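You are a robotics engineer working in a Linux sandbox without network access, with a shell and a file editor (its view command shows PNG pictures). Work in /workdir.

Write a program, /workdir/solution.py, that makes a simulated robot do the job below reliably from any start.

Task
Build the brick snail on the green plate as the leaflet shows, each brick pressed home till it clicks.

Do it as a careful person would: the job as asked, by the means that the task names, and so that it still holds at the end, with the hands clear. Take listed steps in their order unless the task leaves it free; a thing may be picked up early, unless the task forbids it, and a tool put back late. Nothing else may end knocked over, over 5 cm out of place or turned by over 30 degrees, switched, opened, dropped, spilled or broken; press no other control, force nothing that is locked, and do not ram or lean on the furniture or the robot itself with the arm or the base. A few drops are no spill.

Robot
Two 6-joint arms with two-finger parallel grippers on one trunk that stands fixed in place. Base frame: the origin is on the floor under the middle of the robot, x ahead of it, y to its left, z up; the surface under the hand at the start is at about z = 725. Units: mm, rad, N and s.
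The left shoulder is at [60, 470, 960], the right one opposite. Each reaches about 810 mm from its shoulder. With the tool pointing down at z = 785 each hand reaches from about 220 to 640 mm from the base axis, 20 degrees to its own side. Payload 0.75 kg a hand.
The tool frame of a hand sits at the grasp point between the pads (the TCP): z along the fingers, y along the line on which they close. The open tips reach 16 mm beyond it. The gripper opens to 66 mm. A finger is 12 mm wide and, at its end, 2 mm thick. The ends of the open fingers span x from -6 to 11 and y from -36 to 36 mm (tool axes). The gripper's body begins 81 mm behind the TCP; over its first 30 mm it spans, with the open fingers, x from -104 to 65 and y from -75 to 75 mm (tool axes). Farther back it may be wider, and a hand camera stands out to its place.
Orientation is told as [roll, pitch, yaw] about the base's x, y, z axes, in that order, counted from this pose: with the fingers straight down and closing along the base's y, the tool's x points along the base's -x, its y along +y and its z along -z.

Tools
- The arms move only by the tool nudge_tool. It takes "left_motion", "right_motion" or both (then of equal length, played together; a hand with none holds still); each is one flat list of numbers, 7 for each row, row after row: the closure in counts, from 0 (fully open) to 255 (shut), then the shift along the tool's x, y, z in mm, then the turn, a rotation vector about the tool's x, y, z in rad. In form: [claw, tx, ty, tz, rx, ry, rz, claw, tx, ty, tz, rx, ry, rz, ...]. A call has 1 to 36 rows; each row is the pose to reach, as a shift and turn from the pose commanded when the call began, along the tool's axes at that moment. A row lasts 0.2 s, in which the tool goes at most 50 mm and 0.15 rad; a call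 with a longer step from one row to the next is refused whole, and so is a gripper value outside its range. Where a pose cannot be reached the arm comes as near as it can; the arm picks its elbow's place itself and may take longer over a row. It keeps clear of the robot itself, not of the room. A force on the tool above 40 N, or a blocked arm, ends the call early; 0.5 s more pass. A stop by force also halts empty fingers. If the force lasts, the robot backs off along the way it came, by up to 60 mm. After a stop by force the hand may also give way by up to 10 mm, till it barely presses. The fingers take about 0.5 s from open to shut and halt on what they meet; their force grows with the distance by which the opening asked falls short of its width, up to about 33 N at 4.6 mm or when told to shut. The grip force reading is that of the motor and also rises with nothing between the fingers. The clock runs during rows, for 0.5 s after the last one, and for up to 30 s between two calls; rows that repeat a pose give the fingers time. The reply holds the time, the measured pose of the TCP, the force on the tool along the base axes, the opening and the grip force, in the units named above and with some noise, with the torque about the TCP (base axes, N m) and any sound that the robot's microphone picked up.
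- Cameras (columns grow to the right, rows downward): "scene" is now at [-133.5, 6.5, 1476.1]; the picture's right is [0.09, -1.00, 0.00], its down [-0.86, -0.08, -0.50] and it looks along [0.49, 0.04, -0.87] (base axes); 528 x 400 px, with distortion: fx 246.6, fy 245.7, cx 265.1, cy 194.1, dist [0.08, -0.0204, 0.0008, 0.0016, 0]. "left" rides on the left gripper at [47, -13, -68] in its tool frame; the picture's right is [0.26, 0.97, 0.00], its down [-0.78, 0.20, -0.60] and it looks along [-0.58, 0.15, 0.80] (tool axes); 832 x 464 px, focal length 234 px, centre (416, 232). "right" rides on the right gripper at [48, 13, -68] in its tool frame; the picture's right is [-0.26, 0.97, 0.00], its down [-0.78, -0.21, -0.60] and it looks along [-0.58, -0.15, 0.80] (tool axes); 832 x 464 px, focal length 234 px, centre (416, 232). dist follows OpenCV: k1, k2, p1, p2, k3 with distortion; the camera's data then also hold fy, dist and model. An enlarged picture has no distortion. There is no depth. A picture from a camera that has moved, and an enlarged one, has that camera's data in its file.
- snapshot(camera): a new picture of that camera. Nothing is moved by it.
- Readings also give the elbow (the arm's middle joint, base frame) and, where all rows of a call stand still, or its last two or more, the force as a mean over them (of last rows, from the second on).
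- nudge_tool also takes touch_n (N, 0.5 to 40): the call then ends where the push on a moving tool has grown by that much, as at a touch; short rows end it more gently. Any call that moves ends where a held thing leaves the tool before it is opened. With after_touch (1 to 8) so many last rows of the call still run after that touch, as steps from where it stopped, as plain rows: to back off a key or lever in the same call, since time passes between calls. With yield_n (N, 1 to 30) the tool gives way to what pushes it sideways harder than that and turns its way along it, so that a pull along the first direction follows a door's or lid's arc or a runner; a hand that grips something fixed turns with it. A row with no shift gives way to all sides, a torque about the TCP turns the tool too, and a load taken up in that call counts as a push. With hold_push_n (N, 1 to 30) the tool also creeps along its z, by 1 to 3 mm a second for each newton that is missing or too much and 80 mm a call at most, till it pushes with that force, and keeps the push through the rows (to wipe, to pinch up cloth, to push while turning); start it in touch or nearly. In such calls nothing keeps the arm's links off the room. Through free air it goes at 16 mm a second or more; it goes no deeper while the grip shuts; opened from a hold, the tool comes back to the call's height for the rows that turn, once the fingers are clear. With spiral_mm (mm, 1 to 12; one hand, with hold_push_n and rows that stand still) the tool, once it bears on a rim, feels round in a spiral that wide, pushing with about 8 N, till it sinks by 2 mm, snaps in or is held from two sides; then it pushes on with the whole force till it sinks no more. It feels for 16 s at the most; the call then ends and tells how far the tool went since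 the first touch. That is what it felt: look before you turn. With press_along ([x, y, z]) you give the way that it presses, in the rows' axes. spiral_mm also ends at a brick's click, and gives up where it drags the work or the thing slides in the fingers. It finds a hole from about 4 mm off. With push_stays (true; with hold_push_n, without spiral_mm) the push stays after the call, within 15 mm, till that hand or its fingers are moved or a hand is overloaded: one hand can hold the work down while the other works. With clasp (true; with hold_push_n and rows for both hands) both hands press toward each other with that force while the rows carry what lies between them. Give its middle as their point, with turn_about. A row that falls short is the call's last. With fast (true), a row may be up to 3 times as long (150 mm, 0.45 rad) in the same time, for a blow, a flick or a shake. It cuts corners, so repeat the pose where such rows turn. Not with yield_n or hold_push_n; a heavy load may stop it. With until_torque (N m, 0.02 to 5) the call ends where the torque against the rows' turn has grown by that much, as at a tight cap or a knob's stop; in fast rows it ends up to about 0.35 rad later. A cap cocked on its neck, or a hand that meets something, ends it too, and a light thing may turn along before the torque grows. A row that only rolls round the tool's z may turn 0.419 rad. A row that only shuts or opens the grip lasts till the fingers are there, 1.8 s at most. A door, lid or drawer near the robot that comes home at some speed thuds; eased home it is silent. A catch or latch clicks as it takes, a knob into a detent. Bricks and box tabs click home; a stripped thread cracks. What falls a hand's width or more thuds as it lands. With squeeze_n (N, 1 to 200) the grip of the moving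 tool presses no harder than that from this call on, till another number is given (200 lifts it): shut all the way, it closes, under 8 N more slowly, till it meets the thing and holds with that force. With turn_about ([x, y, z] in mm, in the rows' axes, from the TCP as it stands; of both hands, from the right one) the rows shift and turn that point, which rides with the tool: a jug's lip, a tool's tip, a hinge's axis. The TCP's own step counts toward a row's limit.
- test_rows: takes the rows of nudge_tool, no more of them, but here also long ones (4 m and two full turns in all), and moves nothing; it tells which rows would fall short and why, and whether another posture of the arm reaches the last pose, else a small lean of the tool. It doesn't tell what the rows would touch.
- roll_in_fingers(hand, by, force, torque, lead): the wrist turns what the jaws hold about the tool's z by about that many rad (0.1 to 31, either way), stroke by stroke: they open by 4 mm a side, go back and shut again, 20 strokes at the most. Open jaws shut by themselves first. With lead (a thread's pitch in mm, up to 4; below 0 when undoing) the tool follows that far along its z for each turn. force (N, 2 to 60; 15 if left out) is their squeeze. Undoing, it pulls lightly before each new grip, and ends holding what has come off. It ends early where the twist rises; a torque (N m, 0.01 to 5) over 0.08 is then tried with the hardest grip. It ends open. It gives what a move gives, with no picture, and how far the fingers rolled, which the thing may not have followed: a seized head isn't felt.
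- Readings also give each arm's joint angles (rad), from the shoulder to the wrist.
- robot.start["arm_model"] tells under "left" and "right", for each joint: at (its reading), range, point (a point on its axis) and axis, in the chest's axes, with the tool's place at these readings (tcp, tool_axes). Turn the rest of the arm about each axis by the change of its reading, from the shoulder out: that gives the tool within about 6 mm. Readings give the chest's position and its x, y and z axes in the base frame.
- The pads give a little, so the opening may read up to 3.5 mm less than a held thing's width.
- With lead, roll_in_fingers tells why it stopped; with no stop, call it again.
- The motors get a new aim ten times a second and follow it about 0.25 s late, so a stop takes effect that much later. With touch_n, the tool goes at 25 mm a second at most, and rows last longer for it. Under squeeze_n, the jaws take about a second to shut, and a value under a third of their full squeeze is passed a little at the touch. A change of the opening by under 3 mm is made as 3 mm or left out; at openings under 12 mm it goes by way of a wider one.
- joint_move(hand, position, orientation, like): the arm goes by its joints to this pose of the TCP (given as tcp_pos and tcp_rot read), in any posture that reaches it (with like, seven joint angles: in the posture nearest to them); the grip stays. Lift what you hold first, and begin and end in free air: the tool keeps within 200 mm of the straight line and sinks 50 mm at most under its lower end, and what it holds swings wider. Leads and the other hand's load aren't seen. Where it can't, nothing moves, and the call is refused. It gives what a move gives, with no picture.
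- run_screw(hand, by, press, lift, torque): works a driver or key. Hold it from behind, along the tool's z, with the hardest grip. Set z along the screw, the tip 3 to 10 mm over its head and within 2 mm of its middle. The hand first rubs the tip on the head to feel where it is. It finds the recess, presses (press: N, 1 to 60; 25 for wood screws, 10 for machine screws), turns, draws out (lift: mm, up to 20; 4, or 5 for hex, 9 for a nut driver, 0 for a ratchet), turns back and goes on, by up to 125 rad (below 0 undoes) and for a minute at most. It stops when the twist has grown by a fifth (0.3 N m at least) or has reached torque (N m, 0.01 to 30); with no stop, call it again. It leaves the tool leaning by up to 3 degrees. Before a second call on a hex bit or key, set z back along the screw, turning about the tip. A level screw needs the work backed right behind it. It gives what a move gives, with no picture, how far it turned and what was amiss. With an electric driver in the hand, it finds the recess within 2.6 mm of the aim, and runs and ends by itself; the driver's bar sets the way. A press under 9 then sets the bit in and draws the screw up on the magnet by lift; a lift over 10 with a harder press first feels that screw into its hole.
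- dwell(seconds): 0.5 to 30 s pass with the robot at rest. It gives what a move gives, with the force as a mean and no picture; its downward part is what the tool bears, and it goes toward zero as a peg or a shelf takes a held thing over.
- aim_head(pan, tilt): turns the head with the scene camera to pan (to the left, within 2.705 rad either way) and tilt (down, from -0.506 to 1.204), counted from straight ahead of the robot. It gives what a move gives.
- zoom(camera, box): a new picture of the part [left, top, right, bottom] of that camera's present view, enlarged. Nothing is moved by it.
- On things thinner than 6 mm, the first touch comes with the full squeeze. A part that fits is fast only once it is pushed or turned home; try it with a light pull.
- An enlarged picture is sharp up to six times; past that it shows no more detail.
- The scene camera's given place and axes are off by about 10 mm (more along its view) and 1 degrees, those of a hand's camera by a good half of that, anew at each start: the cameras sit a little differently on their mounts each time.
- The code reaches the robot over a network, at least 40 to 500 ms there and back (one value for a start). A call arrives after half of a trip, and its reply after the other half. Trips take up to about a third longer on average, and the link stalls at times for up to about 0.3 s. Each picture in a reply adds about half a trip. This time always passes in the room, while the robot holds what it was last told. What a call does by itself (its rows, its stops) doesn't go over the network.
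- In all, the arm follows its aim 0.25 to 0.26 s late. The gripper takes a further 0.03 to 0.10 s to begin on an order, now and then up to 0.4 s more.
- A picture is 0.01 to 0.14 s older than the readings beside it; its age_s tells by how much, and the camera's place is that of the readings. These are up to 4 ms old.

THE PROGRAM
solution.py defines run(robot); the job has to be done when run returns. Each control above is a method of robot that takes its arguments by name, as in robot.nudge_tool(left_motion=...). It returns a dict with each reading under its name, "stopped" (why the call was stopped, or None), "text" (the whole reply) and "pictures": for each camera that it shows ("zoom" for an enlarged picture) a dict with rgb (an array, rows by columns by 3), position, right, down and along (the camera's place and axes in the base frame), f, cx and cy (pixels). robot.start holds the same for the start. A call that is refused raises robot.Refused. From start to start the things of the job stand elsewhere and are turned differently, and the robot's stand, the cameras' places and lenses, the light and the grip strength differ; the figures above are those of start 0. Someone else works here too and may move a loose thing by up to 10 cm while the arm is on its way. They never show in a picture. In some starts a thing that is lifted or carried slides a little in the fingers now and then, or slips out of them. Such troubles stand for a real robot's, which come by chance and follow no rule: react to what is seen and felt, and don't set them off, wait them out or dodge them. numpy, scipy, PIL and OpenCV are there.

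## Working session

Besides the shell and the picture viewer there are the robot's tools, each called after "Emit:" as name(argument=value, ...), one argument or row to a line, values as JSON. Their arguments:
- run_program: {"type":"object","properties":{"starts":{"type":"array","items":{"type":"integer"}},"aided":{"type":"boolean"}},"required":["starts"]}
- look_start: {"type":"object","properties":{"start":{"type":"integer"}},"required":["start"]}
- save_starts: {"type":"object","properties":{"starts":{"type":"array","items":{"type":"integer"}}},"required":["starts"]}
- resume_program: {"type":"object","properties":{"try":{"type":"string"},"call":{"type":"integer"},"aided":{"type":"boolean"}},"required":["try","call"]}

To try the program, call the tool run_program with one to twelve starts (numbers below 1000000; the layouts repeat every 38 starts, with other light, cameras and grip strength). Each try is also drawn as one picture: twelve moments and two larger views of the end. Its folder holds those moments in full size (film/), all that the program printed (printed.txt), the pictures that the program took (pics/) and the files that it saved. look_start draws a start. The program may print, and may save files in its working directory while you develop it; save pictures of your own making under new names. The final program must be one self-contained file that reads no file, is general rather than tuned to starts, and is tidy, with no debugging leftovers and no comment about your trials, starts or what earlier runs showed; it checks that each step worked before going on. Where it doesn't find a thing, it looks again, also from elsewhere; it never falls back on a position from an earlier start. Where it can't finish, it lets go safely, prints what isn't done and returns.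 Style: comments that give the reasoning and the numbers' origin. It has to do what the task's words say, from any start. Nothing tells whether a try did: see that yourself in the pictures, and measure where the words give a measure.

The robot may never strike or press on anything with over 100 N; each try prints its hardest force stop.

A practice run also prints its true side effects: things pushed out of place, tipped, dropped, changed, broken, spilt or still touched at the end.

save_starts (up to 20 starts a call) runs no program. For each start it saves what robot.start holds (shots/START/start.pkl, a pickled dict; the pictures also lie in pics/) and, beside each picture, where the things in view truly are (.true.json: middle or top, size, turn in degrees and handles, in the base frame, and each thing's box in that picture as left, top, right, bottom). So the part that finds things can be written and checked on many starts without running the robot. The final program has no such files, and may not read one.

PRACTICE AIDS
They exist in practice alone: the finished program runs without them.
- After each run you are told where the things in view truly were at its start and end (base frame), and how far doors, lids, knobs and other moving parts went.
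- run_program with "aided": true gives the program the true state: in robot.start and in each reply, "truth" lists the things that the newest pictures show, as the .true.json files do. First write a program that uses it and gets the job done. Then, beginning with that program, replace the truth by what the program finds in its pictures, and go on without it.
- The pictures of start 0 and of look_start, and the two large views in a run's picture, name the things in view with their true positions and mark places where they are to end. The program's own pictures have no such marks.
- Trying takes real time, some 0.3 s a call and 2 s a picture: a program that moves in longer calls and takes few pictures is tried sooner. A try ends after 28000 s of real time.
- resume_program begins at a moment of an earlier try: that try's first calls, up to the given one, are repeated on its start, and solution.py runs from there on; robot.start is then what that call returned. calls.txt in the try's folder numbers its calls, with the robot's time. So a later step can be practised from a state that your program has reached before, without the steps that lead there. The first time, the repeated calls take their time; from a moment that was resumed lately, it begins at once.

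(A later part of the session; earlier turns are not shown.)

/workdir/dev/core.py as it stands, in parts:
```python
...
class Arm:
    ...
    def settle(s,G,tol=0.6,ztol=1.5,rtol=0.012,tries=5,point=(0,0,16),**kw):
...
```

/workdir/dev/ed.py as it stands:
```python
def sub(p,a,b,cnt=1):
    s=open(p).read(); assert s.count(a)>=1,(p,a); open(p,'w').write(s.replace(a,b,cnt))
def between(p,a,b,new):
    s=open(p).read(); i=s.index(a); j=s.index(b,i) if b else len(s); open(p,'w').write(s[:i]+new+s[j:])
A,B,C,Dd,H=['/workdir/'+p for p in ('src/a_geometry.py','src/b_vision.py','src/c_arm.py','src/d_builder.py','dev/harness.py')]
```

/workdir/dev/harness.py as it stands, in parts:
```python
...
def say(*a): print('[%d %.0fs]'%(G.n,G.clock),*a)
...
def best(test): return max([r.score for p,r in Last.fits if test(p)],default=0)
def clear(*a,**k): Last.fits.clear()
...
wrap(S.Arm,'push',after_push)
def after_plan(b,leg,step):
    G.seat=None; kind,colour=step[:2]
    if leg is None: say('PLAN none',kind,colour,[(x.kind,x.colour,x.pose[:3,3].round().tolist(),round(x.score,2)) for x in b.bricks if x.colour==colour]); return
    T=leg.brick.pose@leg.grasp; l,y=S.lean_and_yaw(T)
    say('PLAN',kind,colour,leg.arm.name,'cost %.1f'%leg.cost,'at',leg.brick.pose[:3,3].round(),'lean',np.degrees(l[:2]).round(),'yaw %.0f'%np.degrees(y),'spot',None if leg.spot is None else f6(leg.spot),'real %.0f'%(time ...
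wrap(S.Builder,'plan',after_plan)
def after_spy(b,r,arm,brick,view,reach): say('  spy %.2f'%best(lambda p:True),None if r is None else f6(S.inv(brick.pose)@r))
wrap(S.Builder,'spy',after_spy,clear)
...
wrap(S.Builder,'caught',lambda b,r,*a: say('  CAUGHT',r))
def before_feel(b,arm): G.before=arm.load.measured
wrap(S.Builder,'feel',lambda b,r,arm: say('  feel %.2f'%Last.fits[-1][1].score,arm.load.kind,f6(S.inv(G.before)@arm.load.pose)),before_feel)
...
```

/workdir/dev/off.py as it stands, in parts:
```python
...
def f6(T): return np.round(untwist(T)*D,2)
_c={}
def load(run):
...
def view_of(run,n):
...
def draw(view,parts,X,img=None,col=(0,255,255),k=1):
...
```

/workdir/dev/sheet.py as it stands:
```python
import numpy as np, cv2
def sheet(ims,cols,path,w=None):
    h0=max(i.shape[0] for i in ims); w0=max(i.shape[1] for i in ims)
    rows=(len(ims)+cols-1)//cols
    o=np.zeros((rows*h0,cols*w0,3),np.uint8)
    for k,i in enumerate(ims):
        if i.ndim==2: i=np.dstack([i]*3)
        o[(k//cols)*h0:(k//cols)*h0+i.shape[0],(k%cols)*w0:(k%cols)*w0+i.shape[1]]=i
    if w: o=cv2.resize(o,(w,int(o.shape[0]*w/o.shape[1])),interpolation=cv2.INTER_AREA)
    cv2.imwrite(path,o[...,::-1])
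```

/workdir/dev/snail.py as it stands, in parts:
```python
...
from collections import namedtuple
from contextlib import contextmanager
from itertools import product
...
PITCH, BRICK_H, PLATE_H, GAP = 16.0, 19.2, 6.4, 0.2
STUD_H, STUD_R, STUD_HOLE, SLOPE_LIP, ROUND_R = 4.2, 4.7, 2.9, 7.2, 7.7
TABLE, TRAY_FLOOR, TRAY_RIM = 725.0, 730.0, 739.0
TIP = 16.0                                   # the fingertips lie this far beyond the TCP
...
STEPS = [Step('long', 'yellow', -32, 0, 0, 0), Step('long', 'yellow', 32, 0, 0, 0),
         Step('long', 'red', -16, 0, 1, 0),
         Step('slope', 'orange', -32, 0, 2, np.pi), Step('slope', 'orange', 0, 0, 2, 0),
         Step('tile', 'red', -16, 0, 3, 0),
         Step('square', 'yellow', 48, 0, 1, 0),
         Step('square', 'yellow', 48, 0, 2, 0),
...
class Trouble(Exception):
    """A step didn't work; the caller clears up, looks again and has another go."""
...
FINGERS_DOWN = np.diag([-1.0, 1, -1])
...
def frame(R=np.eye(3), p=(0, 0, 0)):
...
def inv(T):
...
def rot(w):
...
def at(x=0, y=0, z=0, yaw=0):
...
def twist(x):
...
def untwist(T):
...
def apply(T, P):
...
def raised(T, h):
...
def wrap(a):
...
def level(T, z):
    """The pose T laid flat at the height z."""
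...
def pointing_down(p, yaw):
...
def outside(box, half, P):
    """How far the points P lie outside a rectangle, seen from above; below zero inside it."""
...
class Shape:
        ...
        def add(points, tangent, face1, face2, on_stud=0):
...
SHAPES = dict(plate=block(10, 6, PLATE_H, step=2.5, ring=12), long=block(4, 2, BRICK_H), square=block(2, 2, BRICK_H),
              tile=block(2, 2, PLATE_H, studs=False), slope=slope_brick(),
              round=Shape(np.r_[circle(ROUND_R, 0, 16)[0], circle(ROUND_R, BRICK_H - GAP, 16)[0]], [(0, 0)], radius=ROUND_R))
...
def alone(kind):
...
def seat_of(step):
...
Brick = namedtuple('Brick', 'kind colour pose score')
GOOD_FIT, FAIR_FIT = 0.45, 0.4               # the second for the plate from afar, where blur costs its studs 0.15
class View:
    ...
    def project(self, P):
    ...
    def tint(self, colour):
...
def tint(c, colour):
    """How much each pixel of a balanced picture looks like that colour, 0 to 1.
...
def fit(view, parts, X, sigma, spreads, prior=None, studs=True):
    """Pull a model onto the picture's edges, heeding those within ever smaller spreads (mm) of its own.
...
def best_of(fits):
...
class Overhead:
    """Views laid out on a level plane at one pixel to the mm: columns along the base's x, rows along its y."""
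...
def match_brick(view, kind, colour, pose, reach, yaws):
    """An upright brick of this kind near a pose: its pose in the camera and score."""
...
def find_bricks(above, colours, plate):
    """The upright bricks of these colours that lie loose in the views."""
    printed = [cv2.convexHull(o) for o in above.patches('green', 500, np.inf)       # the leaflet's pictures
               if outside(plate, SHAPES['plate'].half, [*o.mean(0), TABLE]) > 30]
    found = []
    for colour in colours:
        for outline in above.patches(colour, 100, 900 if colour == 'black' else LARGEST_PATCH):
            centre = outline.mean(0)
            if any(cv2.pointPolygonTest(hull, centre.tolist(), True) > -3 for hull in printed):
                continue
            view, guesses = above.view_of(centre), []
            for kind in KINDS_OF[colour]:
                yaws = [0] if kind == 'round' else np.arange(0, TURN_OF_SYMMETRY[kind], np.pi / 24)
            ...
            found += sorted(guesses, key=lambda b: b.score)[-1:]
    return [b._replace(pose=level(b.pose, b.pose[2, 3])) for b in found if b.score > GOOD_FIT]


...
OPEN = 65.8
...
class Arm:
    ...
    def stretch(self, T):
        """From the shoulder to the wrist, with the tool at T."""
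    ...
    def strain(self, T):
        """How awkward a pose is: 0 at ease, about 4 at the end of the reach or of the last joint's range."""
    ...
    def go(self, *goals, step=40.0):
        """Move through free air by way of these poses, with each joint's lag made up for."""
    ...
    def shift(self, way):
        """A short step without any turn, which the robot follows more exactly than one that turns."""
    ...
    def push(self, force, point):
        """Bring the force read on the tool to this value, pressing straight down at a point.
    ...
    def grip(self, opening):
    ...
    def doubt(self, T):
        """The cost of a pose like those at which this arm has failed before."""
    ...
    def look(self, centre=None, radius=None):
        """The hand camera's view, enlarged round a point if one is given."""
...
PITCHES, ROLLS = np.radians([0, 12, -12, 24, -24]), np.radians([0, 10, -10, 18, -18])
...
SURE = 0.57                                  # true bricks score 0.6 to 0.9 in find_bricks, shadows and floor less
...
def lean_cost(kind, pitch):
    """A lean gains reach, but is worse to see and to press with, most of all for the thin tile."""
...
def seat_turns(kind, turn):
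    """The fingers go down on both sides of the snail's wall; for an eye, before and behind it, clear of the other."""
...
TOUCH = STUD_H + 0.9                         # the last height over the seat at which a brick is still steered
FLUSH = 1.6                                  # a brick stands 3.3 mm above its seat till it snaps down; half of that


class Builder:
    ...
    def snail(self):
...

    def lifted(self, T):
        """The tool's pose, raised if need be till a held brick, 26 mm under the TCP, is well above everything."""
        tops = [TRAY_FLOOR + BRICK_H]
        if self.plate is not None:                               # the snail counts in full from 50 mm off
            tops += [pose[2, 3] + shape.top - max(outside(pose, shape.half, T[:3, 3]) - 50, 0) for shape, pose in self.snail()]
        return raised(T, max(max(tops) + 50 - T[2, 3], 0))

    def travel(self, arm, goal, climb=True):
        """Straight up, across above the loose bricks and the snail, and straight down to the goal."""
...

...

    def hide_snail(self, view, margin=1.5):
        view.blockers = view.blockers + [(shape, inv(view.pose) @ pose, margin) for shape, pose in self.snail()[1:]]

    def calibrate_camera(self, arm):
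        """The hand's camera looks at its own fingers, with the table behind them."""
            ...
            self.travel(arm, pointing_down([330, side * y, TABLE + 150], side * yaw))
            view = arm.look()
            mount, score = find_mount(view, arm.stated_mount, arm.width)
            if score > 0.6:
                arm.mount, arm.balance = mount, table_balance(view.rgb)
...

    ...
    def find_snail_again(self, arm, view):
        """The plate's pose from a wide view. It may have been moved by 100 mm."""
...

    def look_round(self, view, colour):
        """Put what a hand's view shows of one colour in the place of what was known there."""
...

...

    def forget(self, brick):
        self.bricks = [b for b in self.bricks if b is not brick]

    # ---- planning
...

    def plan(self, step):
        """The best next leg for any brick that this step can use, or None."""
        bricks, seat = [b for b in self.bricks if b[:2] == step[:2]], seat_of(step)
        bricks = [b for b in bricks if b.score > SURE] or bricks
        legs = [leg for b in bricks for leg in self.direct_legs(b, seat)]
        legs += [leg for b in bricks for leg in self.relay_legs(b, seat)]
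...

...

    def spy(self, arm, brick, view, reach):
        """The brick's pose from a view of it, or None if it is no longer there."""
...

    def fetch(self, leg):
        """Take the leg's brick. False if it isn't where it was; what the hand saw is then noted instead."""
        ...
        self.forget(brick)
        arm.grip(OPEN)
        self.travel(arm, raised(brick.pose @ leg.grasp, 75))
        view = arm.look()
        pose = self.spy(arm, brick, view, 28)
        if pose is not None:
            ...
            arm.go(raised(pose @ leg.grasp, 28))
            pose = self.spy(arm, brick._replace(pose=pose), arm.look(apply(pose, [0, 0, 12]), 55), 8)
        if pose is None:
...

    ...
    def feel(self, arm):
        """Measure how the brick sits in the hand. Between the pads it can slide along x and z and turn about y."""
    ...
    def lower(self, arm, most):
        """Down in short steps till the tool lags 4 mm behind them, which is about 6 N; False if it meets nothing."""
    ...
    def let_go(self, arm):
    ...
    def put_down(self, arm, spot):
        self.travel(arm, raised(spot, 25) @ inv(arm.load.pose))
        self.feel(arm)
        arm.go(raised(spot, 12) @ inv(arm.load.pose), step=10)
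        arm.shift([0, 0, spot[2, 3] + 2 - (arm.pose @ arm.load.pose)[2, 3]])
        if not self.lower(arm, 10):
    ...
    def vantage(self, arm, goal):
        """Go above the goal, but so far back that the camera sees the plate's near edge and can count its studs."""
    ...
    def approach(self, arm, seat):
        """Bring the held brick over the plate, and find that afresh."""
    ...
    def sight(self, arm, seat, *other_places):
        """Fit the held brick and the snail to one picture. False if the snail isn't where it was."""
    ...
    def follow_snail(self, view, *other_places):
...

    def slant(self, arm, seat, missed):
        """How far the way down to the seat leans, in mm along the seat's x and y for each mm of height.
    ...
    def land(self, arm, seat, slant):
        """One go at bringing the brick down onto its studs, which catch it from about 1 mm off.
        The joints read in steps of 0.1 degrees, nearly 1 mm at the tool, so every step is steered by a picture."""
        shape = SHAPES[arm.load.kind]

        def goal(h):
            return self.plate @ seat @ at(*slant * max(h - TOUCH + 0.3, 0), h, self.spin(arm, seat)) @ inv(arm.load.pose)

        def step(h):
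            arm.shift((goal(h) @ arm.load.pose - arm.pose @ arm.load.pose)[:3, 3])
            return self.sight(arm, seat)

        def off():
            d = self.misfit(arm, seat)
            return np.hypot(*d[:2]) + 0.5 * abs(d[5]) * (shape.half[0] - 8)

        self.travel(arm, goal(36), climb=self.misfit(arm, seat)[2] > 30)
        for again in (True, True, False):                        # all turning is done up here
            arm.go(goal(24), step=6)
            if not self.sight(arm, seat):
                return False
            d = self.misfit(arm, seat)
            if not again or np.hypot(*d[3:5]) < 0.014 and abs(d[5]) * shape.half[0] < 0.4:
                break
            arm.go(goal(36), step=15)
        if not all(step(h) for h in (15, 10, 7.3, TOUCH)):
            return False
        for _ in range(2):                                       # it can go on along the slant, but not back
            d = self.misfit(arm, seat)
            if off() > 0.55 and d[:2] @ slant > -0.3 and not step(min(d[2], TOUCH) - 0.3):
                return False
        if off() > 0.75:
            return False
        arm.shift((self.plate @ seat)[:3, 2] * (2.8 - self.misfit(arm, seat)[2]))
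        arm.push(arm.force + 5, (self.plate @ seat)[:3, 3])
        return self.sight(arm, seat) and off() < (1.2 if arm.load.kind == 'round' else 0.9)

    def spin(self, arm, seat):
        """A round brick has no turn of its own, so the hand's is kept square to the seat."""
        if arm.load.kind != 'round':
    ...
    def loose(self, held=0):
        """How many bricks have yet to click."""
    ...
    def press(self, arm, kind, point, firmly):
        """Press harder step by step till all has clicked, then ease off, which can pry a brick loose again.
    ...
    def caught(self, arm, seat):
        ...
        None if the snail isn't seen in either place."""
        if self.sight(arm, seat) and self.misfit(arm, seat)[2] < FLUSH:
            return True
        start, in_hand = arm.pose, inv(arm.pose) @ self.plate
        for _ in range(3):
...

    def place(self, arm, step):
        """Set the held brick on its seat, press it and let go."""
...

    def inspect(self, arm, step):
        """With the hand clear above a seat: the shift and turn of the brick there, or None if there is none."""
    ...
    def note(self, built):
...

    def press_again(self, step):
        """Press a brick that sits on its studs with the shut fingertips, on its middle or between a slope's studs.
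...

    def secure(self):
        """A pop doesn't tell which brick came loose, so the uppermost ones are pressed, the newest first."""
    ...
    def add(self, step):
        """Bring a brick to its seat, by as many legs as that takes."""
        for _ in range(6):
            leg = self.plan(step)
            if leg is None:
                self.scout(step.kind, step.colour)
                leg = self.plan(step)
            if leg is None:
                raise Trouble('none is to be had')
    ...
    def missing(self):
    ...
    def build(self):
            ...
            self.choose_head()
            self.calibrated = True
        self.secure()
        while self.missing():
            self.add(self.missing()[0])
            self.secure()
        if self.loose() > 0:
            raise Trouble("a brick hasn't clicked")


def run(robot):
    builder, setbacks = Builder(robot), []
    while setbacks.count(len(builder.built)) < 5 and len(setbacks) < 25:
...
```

```bash
cd /workdir/dev; cp snail.py snail_v016.py; cat > e17.py <<'EOF'
from ed import *
sub(A,"from contextlib import contextmanager","from contextlib import contextmanager, suppress")
# vision: keep doubtful patches
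sub(B,'''    """The upright bricks of these colours that lie loose in the views."""''','''    """For each patch of these colours in the views, the upright brick that explains it best."""''')
sub(B,"for b in found if b.score > GOOD_FIT]","for b in found]")

between(Dd,"    def lifted(self, T):","    def travel(",'''    def lifted(self, T):
        """The tool's pose, raised if need be till a held brick, 26 mm under the TCP, is well above everything."""
        top = max(TRAY_FLOOR + BRICK_H, *(TABLE + A[2, 3] + shape.top for shape, A in self.parts))
        return raised(T, max(top + 50 - T[2, 3], 0))

''')
between(Dd,"    def hide_snail(","    def calibrate_camera",'''    def hide_snail(self, view, above=TABLE):
        """Mask the snail's bricks, or those that rise above some height."""
        view.blockers = view.blockers + [(shape, inv(view.pose) @ pose, 1.5) for shape, pose in self.snail()[1:]
                                         if pose[2, 3] + shape.top > above]

''')
between(Dd,"    def look_round(","    def forget(",'''    def look_round(self, arm, point, colour):
        """Look at a point from close by, and put what is seen of one colour in the place of what was known there."""
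        def cost(way):                                           # to look back toward the platform, the hand turns round
            hand, T = way
            return min(hand.strain(T), 50) + np.linalg.norm(hand.stretch(T)) / 100 + max(300 - T[0, 3], 0) / 10 + 2 * (hand is not arm)

        poses = [pointing_down(point, yaw) @ at(50, 0, -130) for yaw in np.arange(0, 6.28, np.pi / 6)]   # mid-picture
        arm, T = min(product(self.arms, poses), key=cost)
        arm.grip(OPEN)
        self.travel(arm, T)
        view = arm.look()
        self.hide_snail(view)
        centre = view.pose[:2, 3].round()
        for new in find_bricks(Overhead([view], centre - 260, centre + 260, TRAY_RIM), [colour], self.plate):
            if new.score > SURE:
                self.bricks = [new] + [b for b in self.bricks if b.colour != colour
                                       or outside(new.pose, SHAPES[new.kind].half, b.pose[:3, 3]) > 6]

    def scout(self, step):
        """The next leg for a step. If no brick is known for it, the hands look at every patch of its colour, the
        doubtful ones first, and then all over the table, of which the platform hides a strip from the scene camera."""
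        patches = sorted((b for b in self.bricks if b.colour == step.colour), key=lambda b: (b.score > SURE, -b.score))
        places = [b.pose[:2, 3] for b in patches[:8]] + [self.plate[:2, 3], *product((230, 480), range(-400, 401, 200))]
        leg = self.plan(step, SURE)
        for place in places:
            if leg is None:
                self.look_round(None, [*place, TRAY_FLOOR], step.colour)
                leg = self.plan(step, SURE)
        return leg or self.plan(step, GOOD_FIT)

''')
sub(Dd,'''    def plan(self, step):
        """The best next leg for any brick that this step can use, or None."""
        bricks, seat = [b for b in self.bricks if b[:2] == step[:2]], seat_of(step)
        bricks = [b for b in bricks if b.score > SURE] or bricks
''','''    def plan(self, step, least_score):
        """The best next leg for any brick that this step can use, or None. One that lies on the plate goes first."""
        bricks, seat = [b for b in self.bricks if b[:2] == step[:2] and b.score > least_score], seat_of(step)
        bricks = [b for b in bricks if outside(self.plate, SHAPES['plate'].half, b.pose[:3, 3]) < 0] or bricks
''')
between(Dd,"    def spy(","    def fetch(",'''    def spy(self, brick, view, reach, turn=0.16):
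        """The brick's pose from a view of it, or None if it isn't there within so many mm and rad."""
        self.hide_snail(view, brick.pose[2, 3] + STUD_H)
        yaws = [0] if brick.kind == 'round' else np.arange(-turn, turn + 0.01, 0.053)
        found = match_brick(view, brick.kind, brick.colour, brick.pose, reach, yaws)
        pose = view.pose @ found.X
        return level(pose, pose[2, 3]) if found.score > GOOD_FIT else None

''')
sub(Dd,'''        view = arm.look()
        pose = self.spy(arm, brick, view, 28)
''','''        pose = self.spy(brick, arm.look(), 28)
''')
sub(Dd,"self.spy(arm, brick._replace(pose=pose), arm.look(","self.spy(brick._replace(pose=pose), arm.look(")
sub(Dd,'''            arm.grip(OPEN)
            arm.go(raised(brick.pose @ leg.grasp, 140))
            self.look_round(arm.look(), brick.colour)
''','''            self.look_round(arm, brick.pose[:3, 3], brick.colour)
''')
sub(Dd,'''        self.travel(arm, raised(spot, 25) @ inv(arm.load.pose))
        self.feel(arm)
''','''        self.travel(arm, raised(spot, 25) @ inv(arm.load.pose))
        with suppress(Trouble):                                  # unseen, it is still set down by feel
            self.feel(arm)
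''')
sub(Dd,'''    def slant(self, arm''','''    def off(self, arm, seat):
        """About how far (mm) the held brick's sockets lie beside their studs."""
        d = self.misfit(arm, seat)
        return np.hypot(*d[:2]) + 0.5 * abs(d[5]) * (SHAPES[arm.load.kind].half[0] - 8)

    def slant(self, arm''')
between(Dd,"        shape = SHAPES[arm.load.kind]\n\n        def goal(h)","    def spin(",'''        def goal(h):
            return self.plate @ seat @ at(*slant * max(h - TOUCH + 0.3, 0), h, self.spin(arm, seat)) @ inv(arm.load.pose)

        def step(h):
            arm.shift((goal(h) @ arm.load.pose - arm.pose @ arm.load.pose)[:3, 3])
            if arm.force > rest + 10 and self.misfit(arm, seat)[2] > 10:       # friction alone adds up to 7 N
                raise Trouble('something is in the way')
            return self.sight(arm, seat)

        self.travel(arm, goal(36), climb=self.misfit(arm, seat)[2] > 30)
        for again in (True, True, False):                        # all turning is done up here
            arm.go(goal(24), step=6)
            if not self.sight(arm, seat):
                return False
            d = self.misfit(arm, seat)
            if not again or np.hypot(*d[3:5]) < 0.014 and abs(d[5]) * SHAPES[arm.load.kind].half[0] < 0.4:
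                break
            arm.go(goal(36), step=15)
        rest = arm.force
        if not all(step(h) for h in (15, 10, 7.3, TOUCH)):
            return False
        for _ in range(2):                                       # it can go on along the slant, but not back
            d = self.misfit(arm, seat)
            if self.off(arm, seat) > 0.55 and d[:2] @ slant > -0.3 and not step(min(d[2], TOUCH) - 0.3):
                return False
        if self.off(arm, seat) > 0.75:
            return False
        arm.shift((self.plate @ seat)[:3, 2] * (2.8 - self.misfit(arm, seat)[2]))
        arm.push(arm.force + 5, (self.plate @ seat)[:3, 3])
        if self.misfit(arm, seat)[2] < 2.6:                      # it is sinking home, and a picture would drown its click
            return True
        return self.sight(arm, seat) and self.off(arm, seat) < (1.2 if arm.load.kind == 'round' else 0.9)

''')
sub(Dd,'''        if self.sight(arm, seat) and self.misfit(arm, seat)[2] < FLUSH:
            return True
        start, in_hand''','''        start, in_hand''')
between(Dd,"    def place(self, arm, step):","    def inspect(",'''    def settle(self, arm, seat):
        """Press the brick firmly if it has caught its studs; gives what caught() does.

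        The lift can pry it off them again, so that is left out where the picture leaves no doubt."""
        for first in (True, False, False):
            seen, height = self.sight(arm, seat), self.misfit(arm, seat)[2]
            flush, centred = seen and height < FLUSH, seen and height < STUD_H and self.off(arm, seat) < 0.4
            caught = flush or first and centred or self.caught(arm, seat)
            if caught:
                self.press(arm, arm.load.kind, (self.plate @ seat)[:3, 3], firmly=True)
            if not caught or flush or self.loose(1) <= 0:
                break
        return caught

    def place(self, arm, step):
        """Set the held brick on its seat, press it and let go."""
        seat, caught, slants = seat_of(step), None, []
        self.rig.home = min(self.rig.home, len(self.built))      # a stray click must not count for this brick
        try:
            for _ in range(12):
                if caught is None:
                    self.approach(arm, seat)
                slants.append(self.slant(arm, seat, slants))
                if self.land(arm, seat, slants[-1]):
                    self.press(arm, step.kind, (self.plate @ seat)[:3, 3], firmly=False)
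                caught = self.loose(1) <= 0 or self.settle(arm, seat)
                if caught:
                    return
            raise Trouble("the brick doesn't find its studs")
        finally:                                                 # on its studs it would take the snail along
            if arm.load and self.misfit(arm, seat)[2] < TOUCH + 1:
                self.let_go(arm)

''')
between(Dd,"    def press_again(","    def secure(",'''    def hover(self, step):
        """Bring an open hand above a seat. Gives the arm, and its tool's pose in the plate's frame with the tips on
        the middle of the brick there, or between a slope's studs."""
        point = seat_of(step) @ at(-8 * (step.kind == 'slope'), 0, SHAPES[step.kind].top + STUD_H * (step.kind == 'round'))
        ways = [(arm, point @ at(yaw=turn) @ frame(FINGERS_DOWN @ rot([0, pitch, 0])) @ at(z=-TIP), pitch)
                for arm, turn, pitch in product(self.arms, seat_turns(step.kind, 0), PITCHES)]
        arm, tool, _ = min(ways, key=lambda way: way[0].strain(self.plate @ way[1]) + lean_cost(step.kind, way[2]))
        arm.grip(OPEN)
        self.vantage(arm, raised(self.plate @ tool, 45))
        self.plate = self.find_snail_again(arm, arm.look())
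        self.travel(arm, raised(self.plate @ tool, 22))
        return arm, tool

    def perched(self, step):
        """The step's brick as it would lie loose on top of its studs."""
        return Brick(step.kind, step.colour, raised(level(self.plate, TABLE) @ seat_of(step), STUD_H), 1.0)

    def resume(self, step):
        """After a mishap the step's brick may be on its seat after all, or lie loose near it."""
        arm, _ = self.hover(step)
        if self.inspect(arm, step) is not None:
            return self.note(self.built + [step])
        pose = self.spy(self.perched(step), arm.look(), 28, 0.53)
        if pose is not None:
            self.bricks.append(self.perched(step)._replace(pose=pose))

    def press_again(self, step):
        """Press a brick on its seat with the shut fingertips. True if it was flush and has had the full force."""
        arm, tool = self.hover(step)
        misfit, others, home = self.inspect(arm, step), [s for s in self.built if s != step], self.rig.home
        if misfit is None:
            self.note(others)
            raise Trouble(f'the {step.colour} {step.kind} brick has come off')
        arm.grip(0)
        for h in (15, 10, 6):
            arm.shift((raised(self.plate @ tool, h) - arm.pose)[:3, 3])
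        touched = self.lower(arm, 10)
        if touched:
            self.press(arm, step.kind, apply(self.plate @ tool, [0, 0, TIP]), firmly=True)
        arm.go(raised(arm.pose, 25), step=12)
        if touched and self.rig.home == home and misfit[2] > 3.7:              # it has missed its studs: set it anew
            self.note(others)
            self.bricks.append(self.perched(step))
        return touched and misfit[2] < FLUSH

''')
sub(Dd,'''            leg = self.plan(step)
            if leg is None:
                self.scout(step.kind, step.colour)
                leg = self.plan(step)
''','''            leg = self.scout(step)
''')
sub(Dd,'''            self.calibrated = True
        self.secure()
        while self.missing():
            self.add(self.missing()[0])
            self.secure()
        if self.loose() > 0:
            raise Trouble("a brick hasn't clicked")
''','''            self.calibrated = True
        elif self.missing():
            self.resume(self.missing()[0])
        self.secure()
        for _ in STEPS:
            if self.missing():
                self.add(self.missing()[0])
                self.secure()
        if self.missing() or self.loose() > 0:
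            raise Trouble("a brick hasn't clicked")
''')
sub(Dd,"for b in self.bricks if b is not brick]\n        for arm, turn","for b in self.bricks if b is not brick and b.score > GOOD_FIT]\n        for arm, turn")
sub(H,"def after_plan(b,leg,step):","def after_plan(b,leg,step,least):")
sub(H,"def after_spy(b,r,arm,brick,view,reach):","def after_spy(b,r,brick,view,*a):")
sub(H,"def before_feel(","wrap(S.Builder,'resume',None,lambda b,step: say('RESUME',step))\nwrap(S.Builder,'look_round',lambda b,r,arm,p,c: say('LOOKED',np.round(p),[(x.kind[:2]+x.colour[0],*x.pose[:3,3].round().astype(int).tolist(),round(x.score,2)) for x in b.bricks if x.colour==c]))\ndef before_feel(")
EOF
python3 e17.py && sh mk.sh && python3 names.py; wc -l snail.py
```

```text
undefined side in top
longest line 149 lines 1519
1519 snail.py
```

```bash
cd /workdir/dev; cat > e18.py <<'EOF'
from ed import *
between(Dd,"    def perched(","    def secure(",'''    def resume(self, step):
        """After a mishap the step's brick may be on its seat after all, or lie loose on the studs there."""
        arm, _ = self.hover(step)
        misfit = self.inspect(arm, step)
        if misfit is not None and misfit[2] < PERCHED:
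            return self.note(self.built + [step])
        brick = Brick(step.kind, step.colour, raised(level(self.plate, TABLE) @ seat_of(step), STUD_H), 1.0)
        pose = self.spy(brick, arm.look(), 28, 0.53)
        if pose is not None:
            self.bricks.append(brick._replace(pose=pose))

    def press_again(self, step):
        """Press a brick on its seat with the shut fingertips. True if it was flush and has had the full force."""
        arm, tool = self.hover(step)
        misfit, home, touched = self.inspect(arm, step), self.rig.home, False
        if misfit is not None:
            arm.grip(0)
            for h in (15, 10, 6):
                arm.shift((raised(self.plate @ tool, h) - arm.pose)[:3, 3])
            touched = self.lower(arm, 10)
            if touched:
                self.press(arm, step.kind, apply(self.plate @ tool, [0, 0, TIP]), firmly=True)
            arm.go(raised(arm.pose, 25), step=12)
        if misfit is None or misfit[2] > PERCHED and self.rig.home == home:
            self.note([s for s in self.built if s != step])
            raise Trouble(f'the {step.colour} {step.kind} brick is off its studs')
        return touched and misfit[2] < FLUSH

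''')
sub(Dd,'''        for _ in STEPS:
            if self.missing():
                self.add(self.missing()[0])
                self.secure()
        if self.missing() or self.loose() > 0:
''','''        while self.missing():
            self.add(self.missing()[0])
            self.secure()
        if self.loose() > 0:
''')
sub(Dd,'''FLUSH = 1.6                                  # a brick stands 3.3 mm above its seat till it snaps down; half of that
''','''# A brick that has caught its studs stands 3.3 mm above its seat till it snaps down; one that hasn't, STUD_H.
FLUSH, PERCHED = 3.3 / 2, (3.3 + STUD_H) / 2
''')
EOF
python3 e18.py && sh mk.sh && python3 names.py
cat > t29.py <<'EOF'
# false positives of inspect/spy on an EMPTY seat, from logged pictures taken with an open, empty hand above the snail
from off import *
import glob,os,off
class FakeArm:
    def __init__(s,v): s.v=v
    def grip(s,o): pass
    def look(s,*a): return s.v
res=[]
for d in sorted(glob.glob('/workdir/runs/01[56]*'))[:10]:
    run=os.path.basename(d); L=load(run); n=0; last=None
    for i,e in enumerate(L):
        if e['control']=='sight': last=e
        if e['control']=='look' and e['load'] is None and last is not None and e['width']>60 and e['n']-last['n']<16 and e['f']>240:
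            k=[j for j,s in enumerate(STEPS) if np.allclose(seat_of(s),last['seat'])][0]
            plate=last['plate']; last=None
            if k+1>=10: continue
            v,_=view_of(run,e['n'])
            b=Builder.__new__(Builder); b.plate=plate; b.rig=None; b.note(STEPS[:k+1])
            if not b.follow_snail(v): continue
            nxt=STEPS[k+1]; X=inv(v.pose)@b.plate@seat_of(nxt)
            uv=v.project(X[:3,3])
            if not (100<uv[0]<730 and 80<uv[1]<400): continue
            fingers=v.blockers
            v.blockers=fingers+[(shape,inv(v.pose)@b.plate@A,-0.3) for shape,A in b.parts[1:]]
            f=best_of(fit(v,alone(nxt.kind),X@at(z=z),[0.3,0.3,3,0.03,0.03,0.01],(1,0.7,0.5,0.3,0.25)) for z in (0,3))
            v.blockers=fingers; pose=raised(b.plate@seat_of(nxt),STUD_H)
            b.hide_snail(v,pose[2,3]+STUD_H)
            g=match_brick(v,nxt.kind,nxt.colour,pose,28,[0] if nxt.kind=='round' else np.arange(-.53,.54,.053))
            print(run,k+1,nxt.kind,'inspect %.2f z %.1f'%(f.score,untwist(inv(X)@f.X)[2]),'spy %.2f'%g.score,f6(inv(pose)@v.pose@g.X)[:3])
    off._c.clear()
EOF
python3 t29.py
```

```text
undefined side in top
longest line 149 lines 1515
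015_start13 1 long inspect 0.24 z -0.8 spy 0.25 [-30.24  15.07   1.72]
015_start13 2 long inspect 0.26 z 3.1 spy 0.34 [27.84 -9.89 -0.22]
015_start13 3 slope inspect 0.24 z -2.5 spy 0.36 [-11.77   4.04  -0.56]
015_start13 4 slope inspect 0.53 z 0.3 spy 0.49 [-3.31  0.22  0.22]
015_start13 5 tile inspect 0.46 z -3.0 spy 0.61 [25.98 -0.11  1.35]
015_start13 6 square inspect 0.32 z 0.5 spy 0.41 [-19.72   0.25  -0.24]
015_start13 7 square inspect 0.35 z -0.5 spy 0.39 [ 6.37  6.59 -2.3 ]
015_start13 8 round inspect 0.30 z 2.4 spy 0.45 [ 13.24 -14.51  -0.45]
015_start13 9 round inspect 0.17 z -1.4 spy 0.35 [ 16.34 -27.62   0.48]
015_start15 2 long inspect 0.27 z -0.3 spy 0.33 [ 17.44 -11.93   1.33]
015_start15 3 slope inspect 0.41 z -3.0 spy 0.32 [-26.12  -3.15  -1.37]
015_start15 4 slope inspect 0.32 z -0.8 spy 0.35 [-0.56 -2.32 -0.61]
015_start15 5 tile inspect 0.75 z -5.3 spy 0.45 [27.55  1.53  0.76]
015_start15 7 square inspect 0.31 z -1.1 spy 0.34 [ 7.65  3.18 -0.4 ]
015_start15 8 round inspect 0.23 z 3.4 spy 0.43 [20.58 -5.91 -0.92]
015_start15 9 round inspect 0.25 z -1.6 spy 0.33 [-11.46 -13.04  -0.72]
015_start16 1 long inspect 0.24 z -1.0 spy 0.28 [-24.79  -0.48  -2.42]
015_start16 3 slope inspect 0.40 z -1.5 spy 0.28 [10.12  1.95  1.22]
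015_start16 4 slope inspect 0.34 z 2.6 spy 0.38 [-6.52  0.72 -1.94]
015_start16 5 tile inspect 0.48 z -4.6 spy 0.53 [-13.98   0.94   0.63]
015_start16 6 square inspect 0.21 z -0.4 spy 0.42 [-13.95  -2.47  -4.66]
015_start16 7 square inspect 0.23 z 0.5 spy 0.34 [-12.17  -4.11  -0.63]
015_start16 8 round inspect 0.11 z 1.2 spy 0.26 [-18.4   24.39  -0.56]
015_start16 9 round inspect 0.24 z 0.8 spy 0.11 [19.76 21.7  -0.62]
015_start17 3 slope inspect 0.41 z 0.2 spy 0.37 [ 1.67  0.69 -0.43]
015_start17 4 slope inspect 0.48 z 1.6 spy 0.29 [-26.74  11.33  -0.49]
015_start17 5 tile inspect 0.50 z 2.9 spy 0.72 [21.02  0.44 -0.06]
015_start17 7 square inspect 0.37 z 0.1 spy 0.36 [ 7.92 -5.24 -0.75]
015_start17 8 round inspect 0.21 z -0.2 spy 0.42 [-18.68 -15.27   0.  ]
015_start17 9 round inspect 0.23 z -1.0 spy 0.51 [  2.63 -11.83  -2.7 ]
015_start18 2 long inspect 0.32 z -1.8 spy 0.34 [28.16 10.72  1.1 ]
015_start18 3 slope inspect 0.32 z 0.4 spy 0.33 [-5.62  5.44 -1.74]
015_start18 4 slope inspect 0.47 z -1.5 spy 0.27 [-26.03  10.22   2.55]
015_start18 5 tile inspect 0.38 z -2.0 spy 0.59 [22.21 -2.84  2.82]
015_start18 7 square inspect 0.31 z 0.5 spy 0.47 [ 4.11 -4.2  -3.32]
015_start18 8 round inspect 0.25 z 0.2 spy 0.40 [  4.   -11.86   1.03]
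015_start18 9 round inspect 0.22 z -1.6 spy 0.31 [-24.29 -15.06   1.53]
015_start19 1 long inspect 0.25 z -0.6 spy 0.26 [-29.96  -2.78   4.62]
015_start19 2 long inspect 0.29 z 2.9 spy 0.32 [29.42 10.67  2.82]
015_start19 3 slope inspect 0.41 z 0.8 spy 0.42 [ 0.42 -0.07 -0.95]
015_start19 4 slope inspect 0.48 z 0.3 spy 0.26 [-26.67 -10.16   1.55]
015_start19 5 tile inspect 0.70 z -5.7 spy 0.35 [ 0.37 -2.83 -0.85]
015_start19 6 square inspect 0.25 z -0.9 spy 0.43 [-15.29  -3.29  -3.68]
015_start19 7 square inspect 0.25 z -0.9 spy 0.29 [-5.34  0.56  0.33]
015_start19 8 round inspect 0.31 z -0.6 spy 0.38 [  6.86 -14.88  -2.17]
015_start19 9 round inspect 0.25 z -1.7 spy 0.46 [  1.89 -13.3    1.  ]
015_start46 1 long inspect 0.23 z -1.1 spy 0.27 [-15.97   3.64   2.06]
015_start46 3 slope inspect 0.39 z 3.0 spy 0.38 [ 1.06 -1.23  1.03]
015_start46 4 slope inspect 0.43 z 1.5 spy 0.30 [15.54 18.23 -0.19]
015_start46 5 tile inspect 0.80 z -6.0 spy 0.50 [-0.48  0.2  -0.7 ]
015_start46 6 square inspect 0.26 z -0.3 spy 0.40 [-16.3    4.26  -3.03]
015_start46 7 square inspect 0.29 z 0.3 spy 0.38 [-14.2    7.66  -0.13]
015_start46 8 round inspect 0.07 z 1.1 spy 0.36 [-25.86   6.57  -0.79]
015_start46 9 round inspect 0.19 z 3.4 spy 0.28 [14.78  5.33 -1.51]
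015_start48 1 long inspect 0.23 z -1.4 spy 0.31 [-31.26  -2.35   4.61]
015_start48 2 long inspect 0.23 z -0.3 spy 0.30 [23.38 12.24  0.48]
015_start48 3 slope inspect 0.41 z -1.0 spy 0.39 [19.57 -1.05  3.98]
015_start48 4 slope inspect 0.44 z 2.1 spy 0.35 [-25.85  -8.66   1.  ]
015_start48 5 tile inspect 0.80 z -5.6 spy 0.61 [-15.39   0.43   0.24]
015_start48 6 square inspect 0.25 z -0.0 spy 0.39 [-19.5   -4.2    0.67]
015_start48 7 square inspect 0.31 z 1.5 spy 0.38 [-13.45   0.79  -0.11]
015_start48 8 round inspect 0.13 z 3.1 spy 0.29 [-10.5   -6.57  -1.9 ]
015_start48 9 round inspect 0.20 z -1.7 spy 0.51 [  1.79 -16.19   0.73]
016_start38 1 long inspect 0.23 z -0.8 spy 0.32 [ -7.08 -22.85  -5.01]
016_start38 3 slope inspect 0.41 z -1.0 spy 0.31 [ 2.09 -5.57  2.64]
016_start38 4 slope inspect 0.37 z -0.0 spy 0.28 [14.45 -9.93  0.78]
016_start38 5 tile inspect 0.74 z -5.6 spy 0.50 [27.25 -0.79  0.56]
016_start38 6 square inspect 0.27 z -0.8 spy 0.43 [-15.64   3.7   -1.53]
016_start38 7 square inspect 0.30 z 3.7 spy 0.39 [-8.11 -0.7  -1.21]
016_start38 8 round inspect 0.07 z -1.3 spy 0.28 [-27.96  27.47   0.32]
016_start38 9 round inspect 0.20 z -1.5 spy 0.26 [-26.21 -15.95  -1.29]
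016_start39 1 long inspect 0.24 z 1.5 spy 0.32 [-20.03 -22.01  -3.41]
016_start39 2 long inspect 0.30 z -0.6 spy 0.34 [ 26.64 -10.04   0.4 ]
016_start39 3 slope inspect 0.37 z -2.7 spy 0.28 [-4.27  2.01 -1.53]
016_start39 4 slope inspect 0.40 z 1.4 spy 0.30 [-24.12   0.2    0.15]
016_start39 5 tile inspect 0.80 z -5.4 spy 0.57 [ 0.21 -2.3  -2.02]
016_start39 6 square inspect 0.28 z -0.8 spy 0.33 [-18.08   3.87   0.28]
016_start39 7 square inspect 0.36 z -0.8 spy 0.44 [ 3.49  5.05 -5.95]
016_start39 8 round inspect 0.12 z 4.8 spy 0.38 [-26.71   8.34   0.42]
016_start39 9 round inspect 0.16 z 0.5 spy 0.37 [12.22 -9.54 -0.09]
```

```bash
cd /workdir/dev; cat > t30.py <<'EOF'
from off import *
import glob,os,off,collections
from multiprocessing import Pool
def coloured(view, kind, colour, X):
    body = np.zeros(view.rgb.shape[:2], np.uint8)
    cv2.fillConvexPoly(body, cv2.convexHull(view.project(apply(X, SHAPES[kind].corners)).astype(np.int32)), 1)
    return cv2.mean(view.tint(colour), body)[0]
def work(d):
    out=[]
    run=os.path.basename(d); L=load(run); last=None
    for i,e in enumerate(L):
        if e['control']=='sight': last=e
        if e['control']=='look' and e['load'] is None and last is not None and e['width']>60 and e['n']-last['n']<16 and e['f']>240:
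            k=[j for j,s in enumerate(STEPS) if np.allclose(seat_of(s),last['seat'])][0]
            plate=last['plate']; last=None
            v,_=view_of(run,e['n']); fingers=v.blockers
            b=Builder.__new__(Builder); b.plate=plate; b.rig=None; b.note(STEPS[:k+1])
            if not b.follow_snail(v): continue
            for there,j in ((1,k),(0,k+1)):
                if j>9: continue
                nxt=STEPS[j]; X=inv(v.pose)@b.plate@seat_of(nxt); b.note(STEPS[:j])
                uv=v.project(X[:3,3])
                if not (100<uv[0]<730 and 80<uv[1]<400): continue
                v.blockers=fingers+[(shape,inv(v.pose)@b.plate@A,-0.3) for shape,A in b.parts[1:]]
                f=best_of(fit(v,alone(nxt.kind),X@at(z=z),[0.3,0.3,3,0.03,0.03,0.01],(1,0.7,0.5,0.3,0.25)) for z in (0,3))
                v.blockers=fingers
                A=seat_of(nxt)@inv(X)@f.X
                w,wo=(fit(v,p,inv(v.pose)@b.plate,[.1,.1,.1,.001,.001,.001],(0.3,)).score for p in (b.parts+[(SHAPES[nxt.kind],A)],b.parts))
                c=coloured(v,nxt.kind,nxt.colour,f.X)
                pose=raised(b.plate@seat_of(nxt),STUD_H); b.hide_snail(v,pose[2,3]+STUD_H)
                g=match_brick(v,nxt.kind,nxt.colour,pose,28,[0] if nxt.kind=='round' else np.arange(-.53,.54,.053))
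                out.append((j,there,f.score,untwist(inv(X)@f.X)[2],c,w-wo,g.score,coloured(v,nxt.kind,nxt.colour,g.X),np.linalg.norm(f6(inv(pose)@v.pose@g.X)[:2]),run))
    off._c.clear(); return out
R=sum(Pool(4).map(work,[d for d in sorted(glob.glob('/workdir/runs/01[456]*')) if 'start41' not in d]),[])
pickle.dump(R,open('/tmp/R.pkl','wb'))
for j in range(10):
    for there in (1,0):
        r=np.array([x[2:9] for x in R if x[:2]==(j,there)])
        if len(r): print(j,STEPS[j].kind,'there' if there else 'EMPTY',len(r),' '.join('%s %.2f..%.2f'%(n,a,b) for n,a,b in zip(('sc','z','col','diff','| spy','col','d'),r.min(0),r.max(0))),'| mean(spy,col) %.2f..%.2f'%((r[:,4]+r[:,5]).min()/2,(r[:,4]+r[:,5]).max()/2))
EOF
python3 t30.py
```

```text
0 long there 23 sc 0.79..0.91 z -0.01..0.38 col 0.84..0.99 diff 0.11..0.19 | spy 0.48..0.91 col 0.80..0.99 d 0.03..2.53 | mean(spy,col) 0.64..0.94
1 long there 22 sc 0.71..0.89 z -0.08..0.26 col 0.57..0.98 diff 0.09..0.17 | spy 0.73..0.91 col 0.57..0.98 d 0.02..0.32 | mean(spy,col) 0.68..0.94
1 long EMPTY 14 sc 0.23..0.28 z -1.64..1.53 col 0.17..0.25 diff -0.12..-0.08 | spy 0.25..0.33 col 0.07..0.51 d 10.57..33.79 | mean(spy,col) 0.16..0.42
2 long there 23 sc 0.63..0.84 z -0.08..0.24 col 0.76..0.94 diff 0.12..0.24 | spy 0.42..0.84 col 0.72..0.94 d 0.03..1.90 | mean(spy,col) 0.57..0.89
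2 long EMPTY 18 sc 0.23..0.32 z -1.76..4.05 col 0.00..0.00 diff -0.10..-0.05 | spy 0.25..0.37 col 0.00..0.00 d 15.75..31.30 | mean(spy,col) 0.12..0.19
3 slope there 23 sc 0.68..0.86 z -0.42..0.64 col 0.57..0.96 diff 0.07..0.16 | spy 0.65..0.86 col 0.57..0.97 d 0.01..0.36 | mean(spy,col) 0.68..0.90
3 slope EMPTY 23 sc 0.24..0.45 z -3.07..4.98 col 0.01..0.04 diff -0.07..-0.03 | spy 0.28..0.46 col 0.00..0.06 d 0.43..26.91 | mean(spy,col) 0.15..0.25
4 slope there 23 sc 0.66..0.88 z -0.38..1.87 col 0.79..0.98 diff 0.07..0.12 | spy 0.67..0.90 col 0.79..0.98 d 0.01..1.06 | mean(spy,col) 0.77..0.94
4 slope EMPTY 23 sc 0.32..0.54 z -1.56..2.63 col 0.06..0.38 diff -0.07..-0.01 | spy 0.26..0.53 col 0.03..0.73 d 1.86..29.04 | mean(spy,col) 0.15..0.51
5 tile there 22 sc 0.59..0.93 z -0.42..0.87 col 0.89..0.95 diff 0.06..0.14 | spy 0.60..0.92 col 0.88..0.95 d 0.02..0.39 | mean(spy,col) 0.75..0.93
5 tile EMPTY 23 sc 0.38..0.87 z -5.98..3.13 col 0.00..0.06 diff -0.03..0.02 | spy 0.35..0.78 col 0.00..0.05 d 0.52..28.05 | mean(spy,col) 0.18..0.39
6 square there 23 sc 0.69..0.89 z -0.13..0.38 col 0.77..1.00 diff 0.07..0.20 | spy 0.69..0.89 col 0.77..1.00 d 0.05..0.47 | mean(spy,col) 0.75..0.94
6 square EMPTY 14 sc 0.21..0.32 z -1.03..3.99 col 0.28..0.90 diff -0.08..-0.05 | spy 0.33..0.49 col 0.26..0.62 d 14.00..20.25 | mean(spy,col) 0.33..0.55
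7 square there 22 sc 0.67..0.84 z -0.16..0.50 col 0.78..1.00 diff 0.08..0.16 | spy 0.66..0.83 col 0.78..1.00 d 0.04..0.42 | mean(spy,col) 0.77..0.91
7 square EMPTY 23 sc 0.23..0.40 z -1.52..5.52 col 0.51..0.75 diff -0.14..-0.04 | spy 0.29..0.47 col 0.56..0.81 d 5.16..16.13 | mean(spy,col) 0.46..0.62
8 round there 22 sc 0.70..0.87 z -0.32..0.97 col 0.30..0.86 diff 0.01..0.03 | spy 0.69..0.86 col 0.30..0.85 d 0.09..0.67 | mean(spy,col) 0.52..0.82
8 round EMPTY 22 sc 0.07..0.31 z -1.97..4.84 col 0.00..0.14 diff -0.07..-0.03 | spy 0.19..0.49 col 0.00..0.95 d 12.39..39.20 | mean(spy,col) 0.13..0.66
9 round there 22 sc 0.67..0.82 z -0.67..0.62 col 0.28..0.89 diff 0.01..0.03 | spy 0.51..0.83 col 0.29..0.88 d 0.03..4.21 | mean(spy,col) 0.40..0.83
9 round EMPTY 22 sc 0.12..0.26 z -1.70..3.41 col 0.00..0.30 diff -0.04..-0.02 | spy 0.11..0.56 col 0.00..0.62 d 11.50..32.85 | mean(spy,col) 0.06..0.51
```

```bash
cd /workdir/dev; cat > t31.py <<'EOF'
from off import *
run='013_start0'; L=load(run)
plate=[e for e in L if e['control']=='sight' and e['n']<178][-1]['plate']
ims=[]
for n in (177,181):
    v,e=view_of(run,n); fingers=v.blockers
    b=Builder.__new__(Builder); b.plate=plate; b.note(STEPS[:1]); print(b.follow_snail(v))
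    X=inv(v.pose)@b.plate@seat_of(STEPS[1])
    v.blockers=fingers+[(shape,inv(v.pose)@b.plate@A,-0.3) for shape,A in b.parts[1:]]
    for sig,starts in (([0.3,0.3,3,0.03,0.03,0.01],[(0,0,0),(3,0,0)]),([0.3,0.3,3,0.03,0.03,0.01],[(2,a,c) for a,c in ((.08,0),(-.08,0),(0,.05),(0,-.05))]),([1,1,3,0.06,0.06,0.02],[(0,0,0),(3,0,0)])):
        for sp in ((1,0.7,0.5,0.3,0.25),(2,1.5,1,0.7,0.5,0.3,0.25)):
            f=best_of(fit(v,alone('long'),X@twist([0,0,z,a,c,0]),sig,sp) for z,a,c in starts); print(n,sig,len(starts),len(sp),round(f.score,2),f6(inv(X)@f.X))
    ims.append(draw(v,alone('long'),f.X))
sheet(ims,2,'/workdir/pics/show.png',1400)
EOF
python3 t31.py
```

```text
True
177 [0.3, 0.3, 3, 0.03, 0.03, 0.01] 2 5 0.73 [-0.04 -0.17  1.86  5.13  0.18  0.02]
177 [0.3, 0.3, 3, 0.03, 0.03, 0.01] 2 7 0.73 [-0.04 -0.17  1.86  5.13  0.18  0.02]
177 [0.3, 0.3, 3, 0.03, 0.03, 0.01] 4 5 0.75 [-0.03  0.04  1.89  5.79  0.17  0.04]
177 [0.3, 0.3, 3, 0.03, 0.03, 0.01] 4 7 0.75 [-0.03  0.04  1.89  5.79  0.17  0.04]
177 [1, 1, 3, 0.06, 0.06, 0.02] 2 5 0.75 [-0.07  0.06  1.91  5.82  0.26  0.03]
177 [1, 1, 3, 0.06, 0.06, 0.02] 2 7 0.75 [-0.08  0.06  1.91  5.82  0.26  0.03]
True
181 [0.3, 0.3, 3, 0.03, 0.03, 0.01] 2 5 0.46 [-0.13 -0.14  4.02  0.24  0.26 -0.19]
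181 [0.3, 0.3, 3, 0.03, 0.03, 0.01] 2 7 0.45 [-0.35 -0.19  4.24 -0.09 -0.84  0.07]
181 [0.3, 0.3, 3, 0.03, 0.03, 0.01] 4 5 0.83 [ 0.15  0.09  1.53  6.26 -0.11  0.11]
181 [0.3, 0.3, 3, 0.03, 0.03, 0.01] 4 7 0.83 [ 0.15  0.09  1.53  6.26 -0.11  0.11]
181 [1, 1, 3, 0.06, 0.06, 0.02] 2 5 0.51 [-0.98 -0.12  4.93 -0.07  0.66 -0.16]
181 [1, 1, 3, 0.06, 0.06, 0.02] 2 7 0.83 [ 0.18  0.1   1.5   6.31 -0.18  0.14]
```

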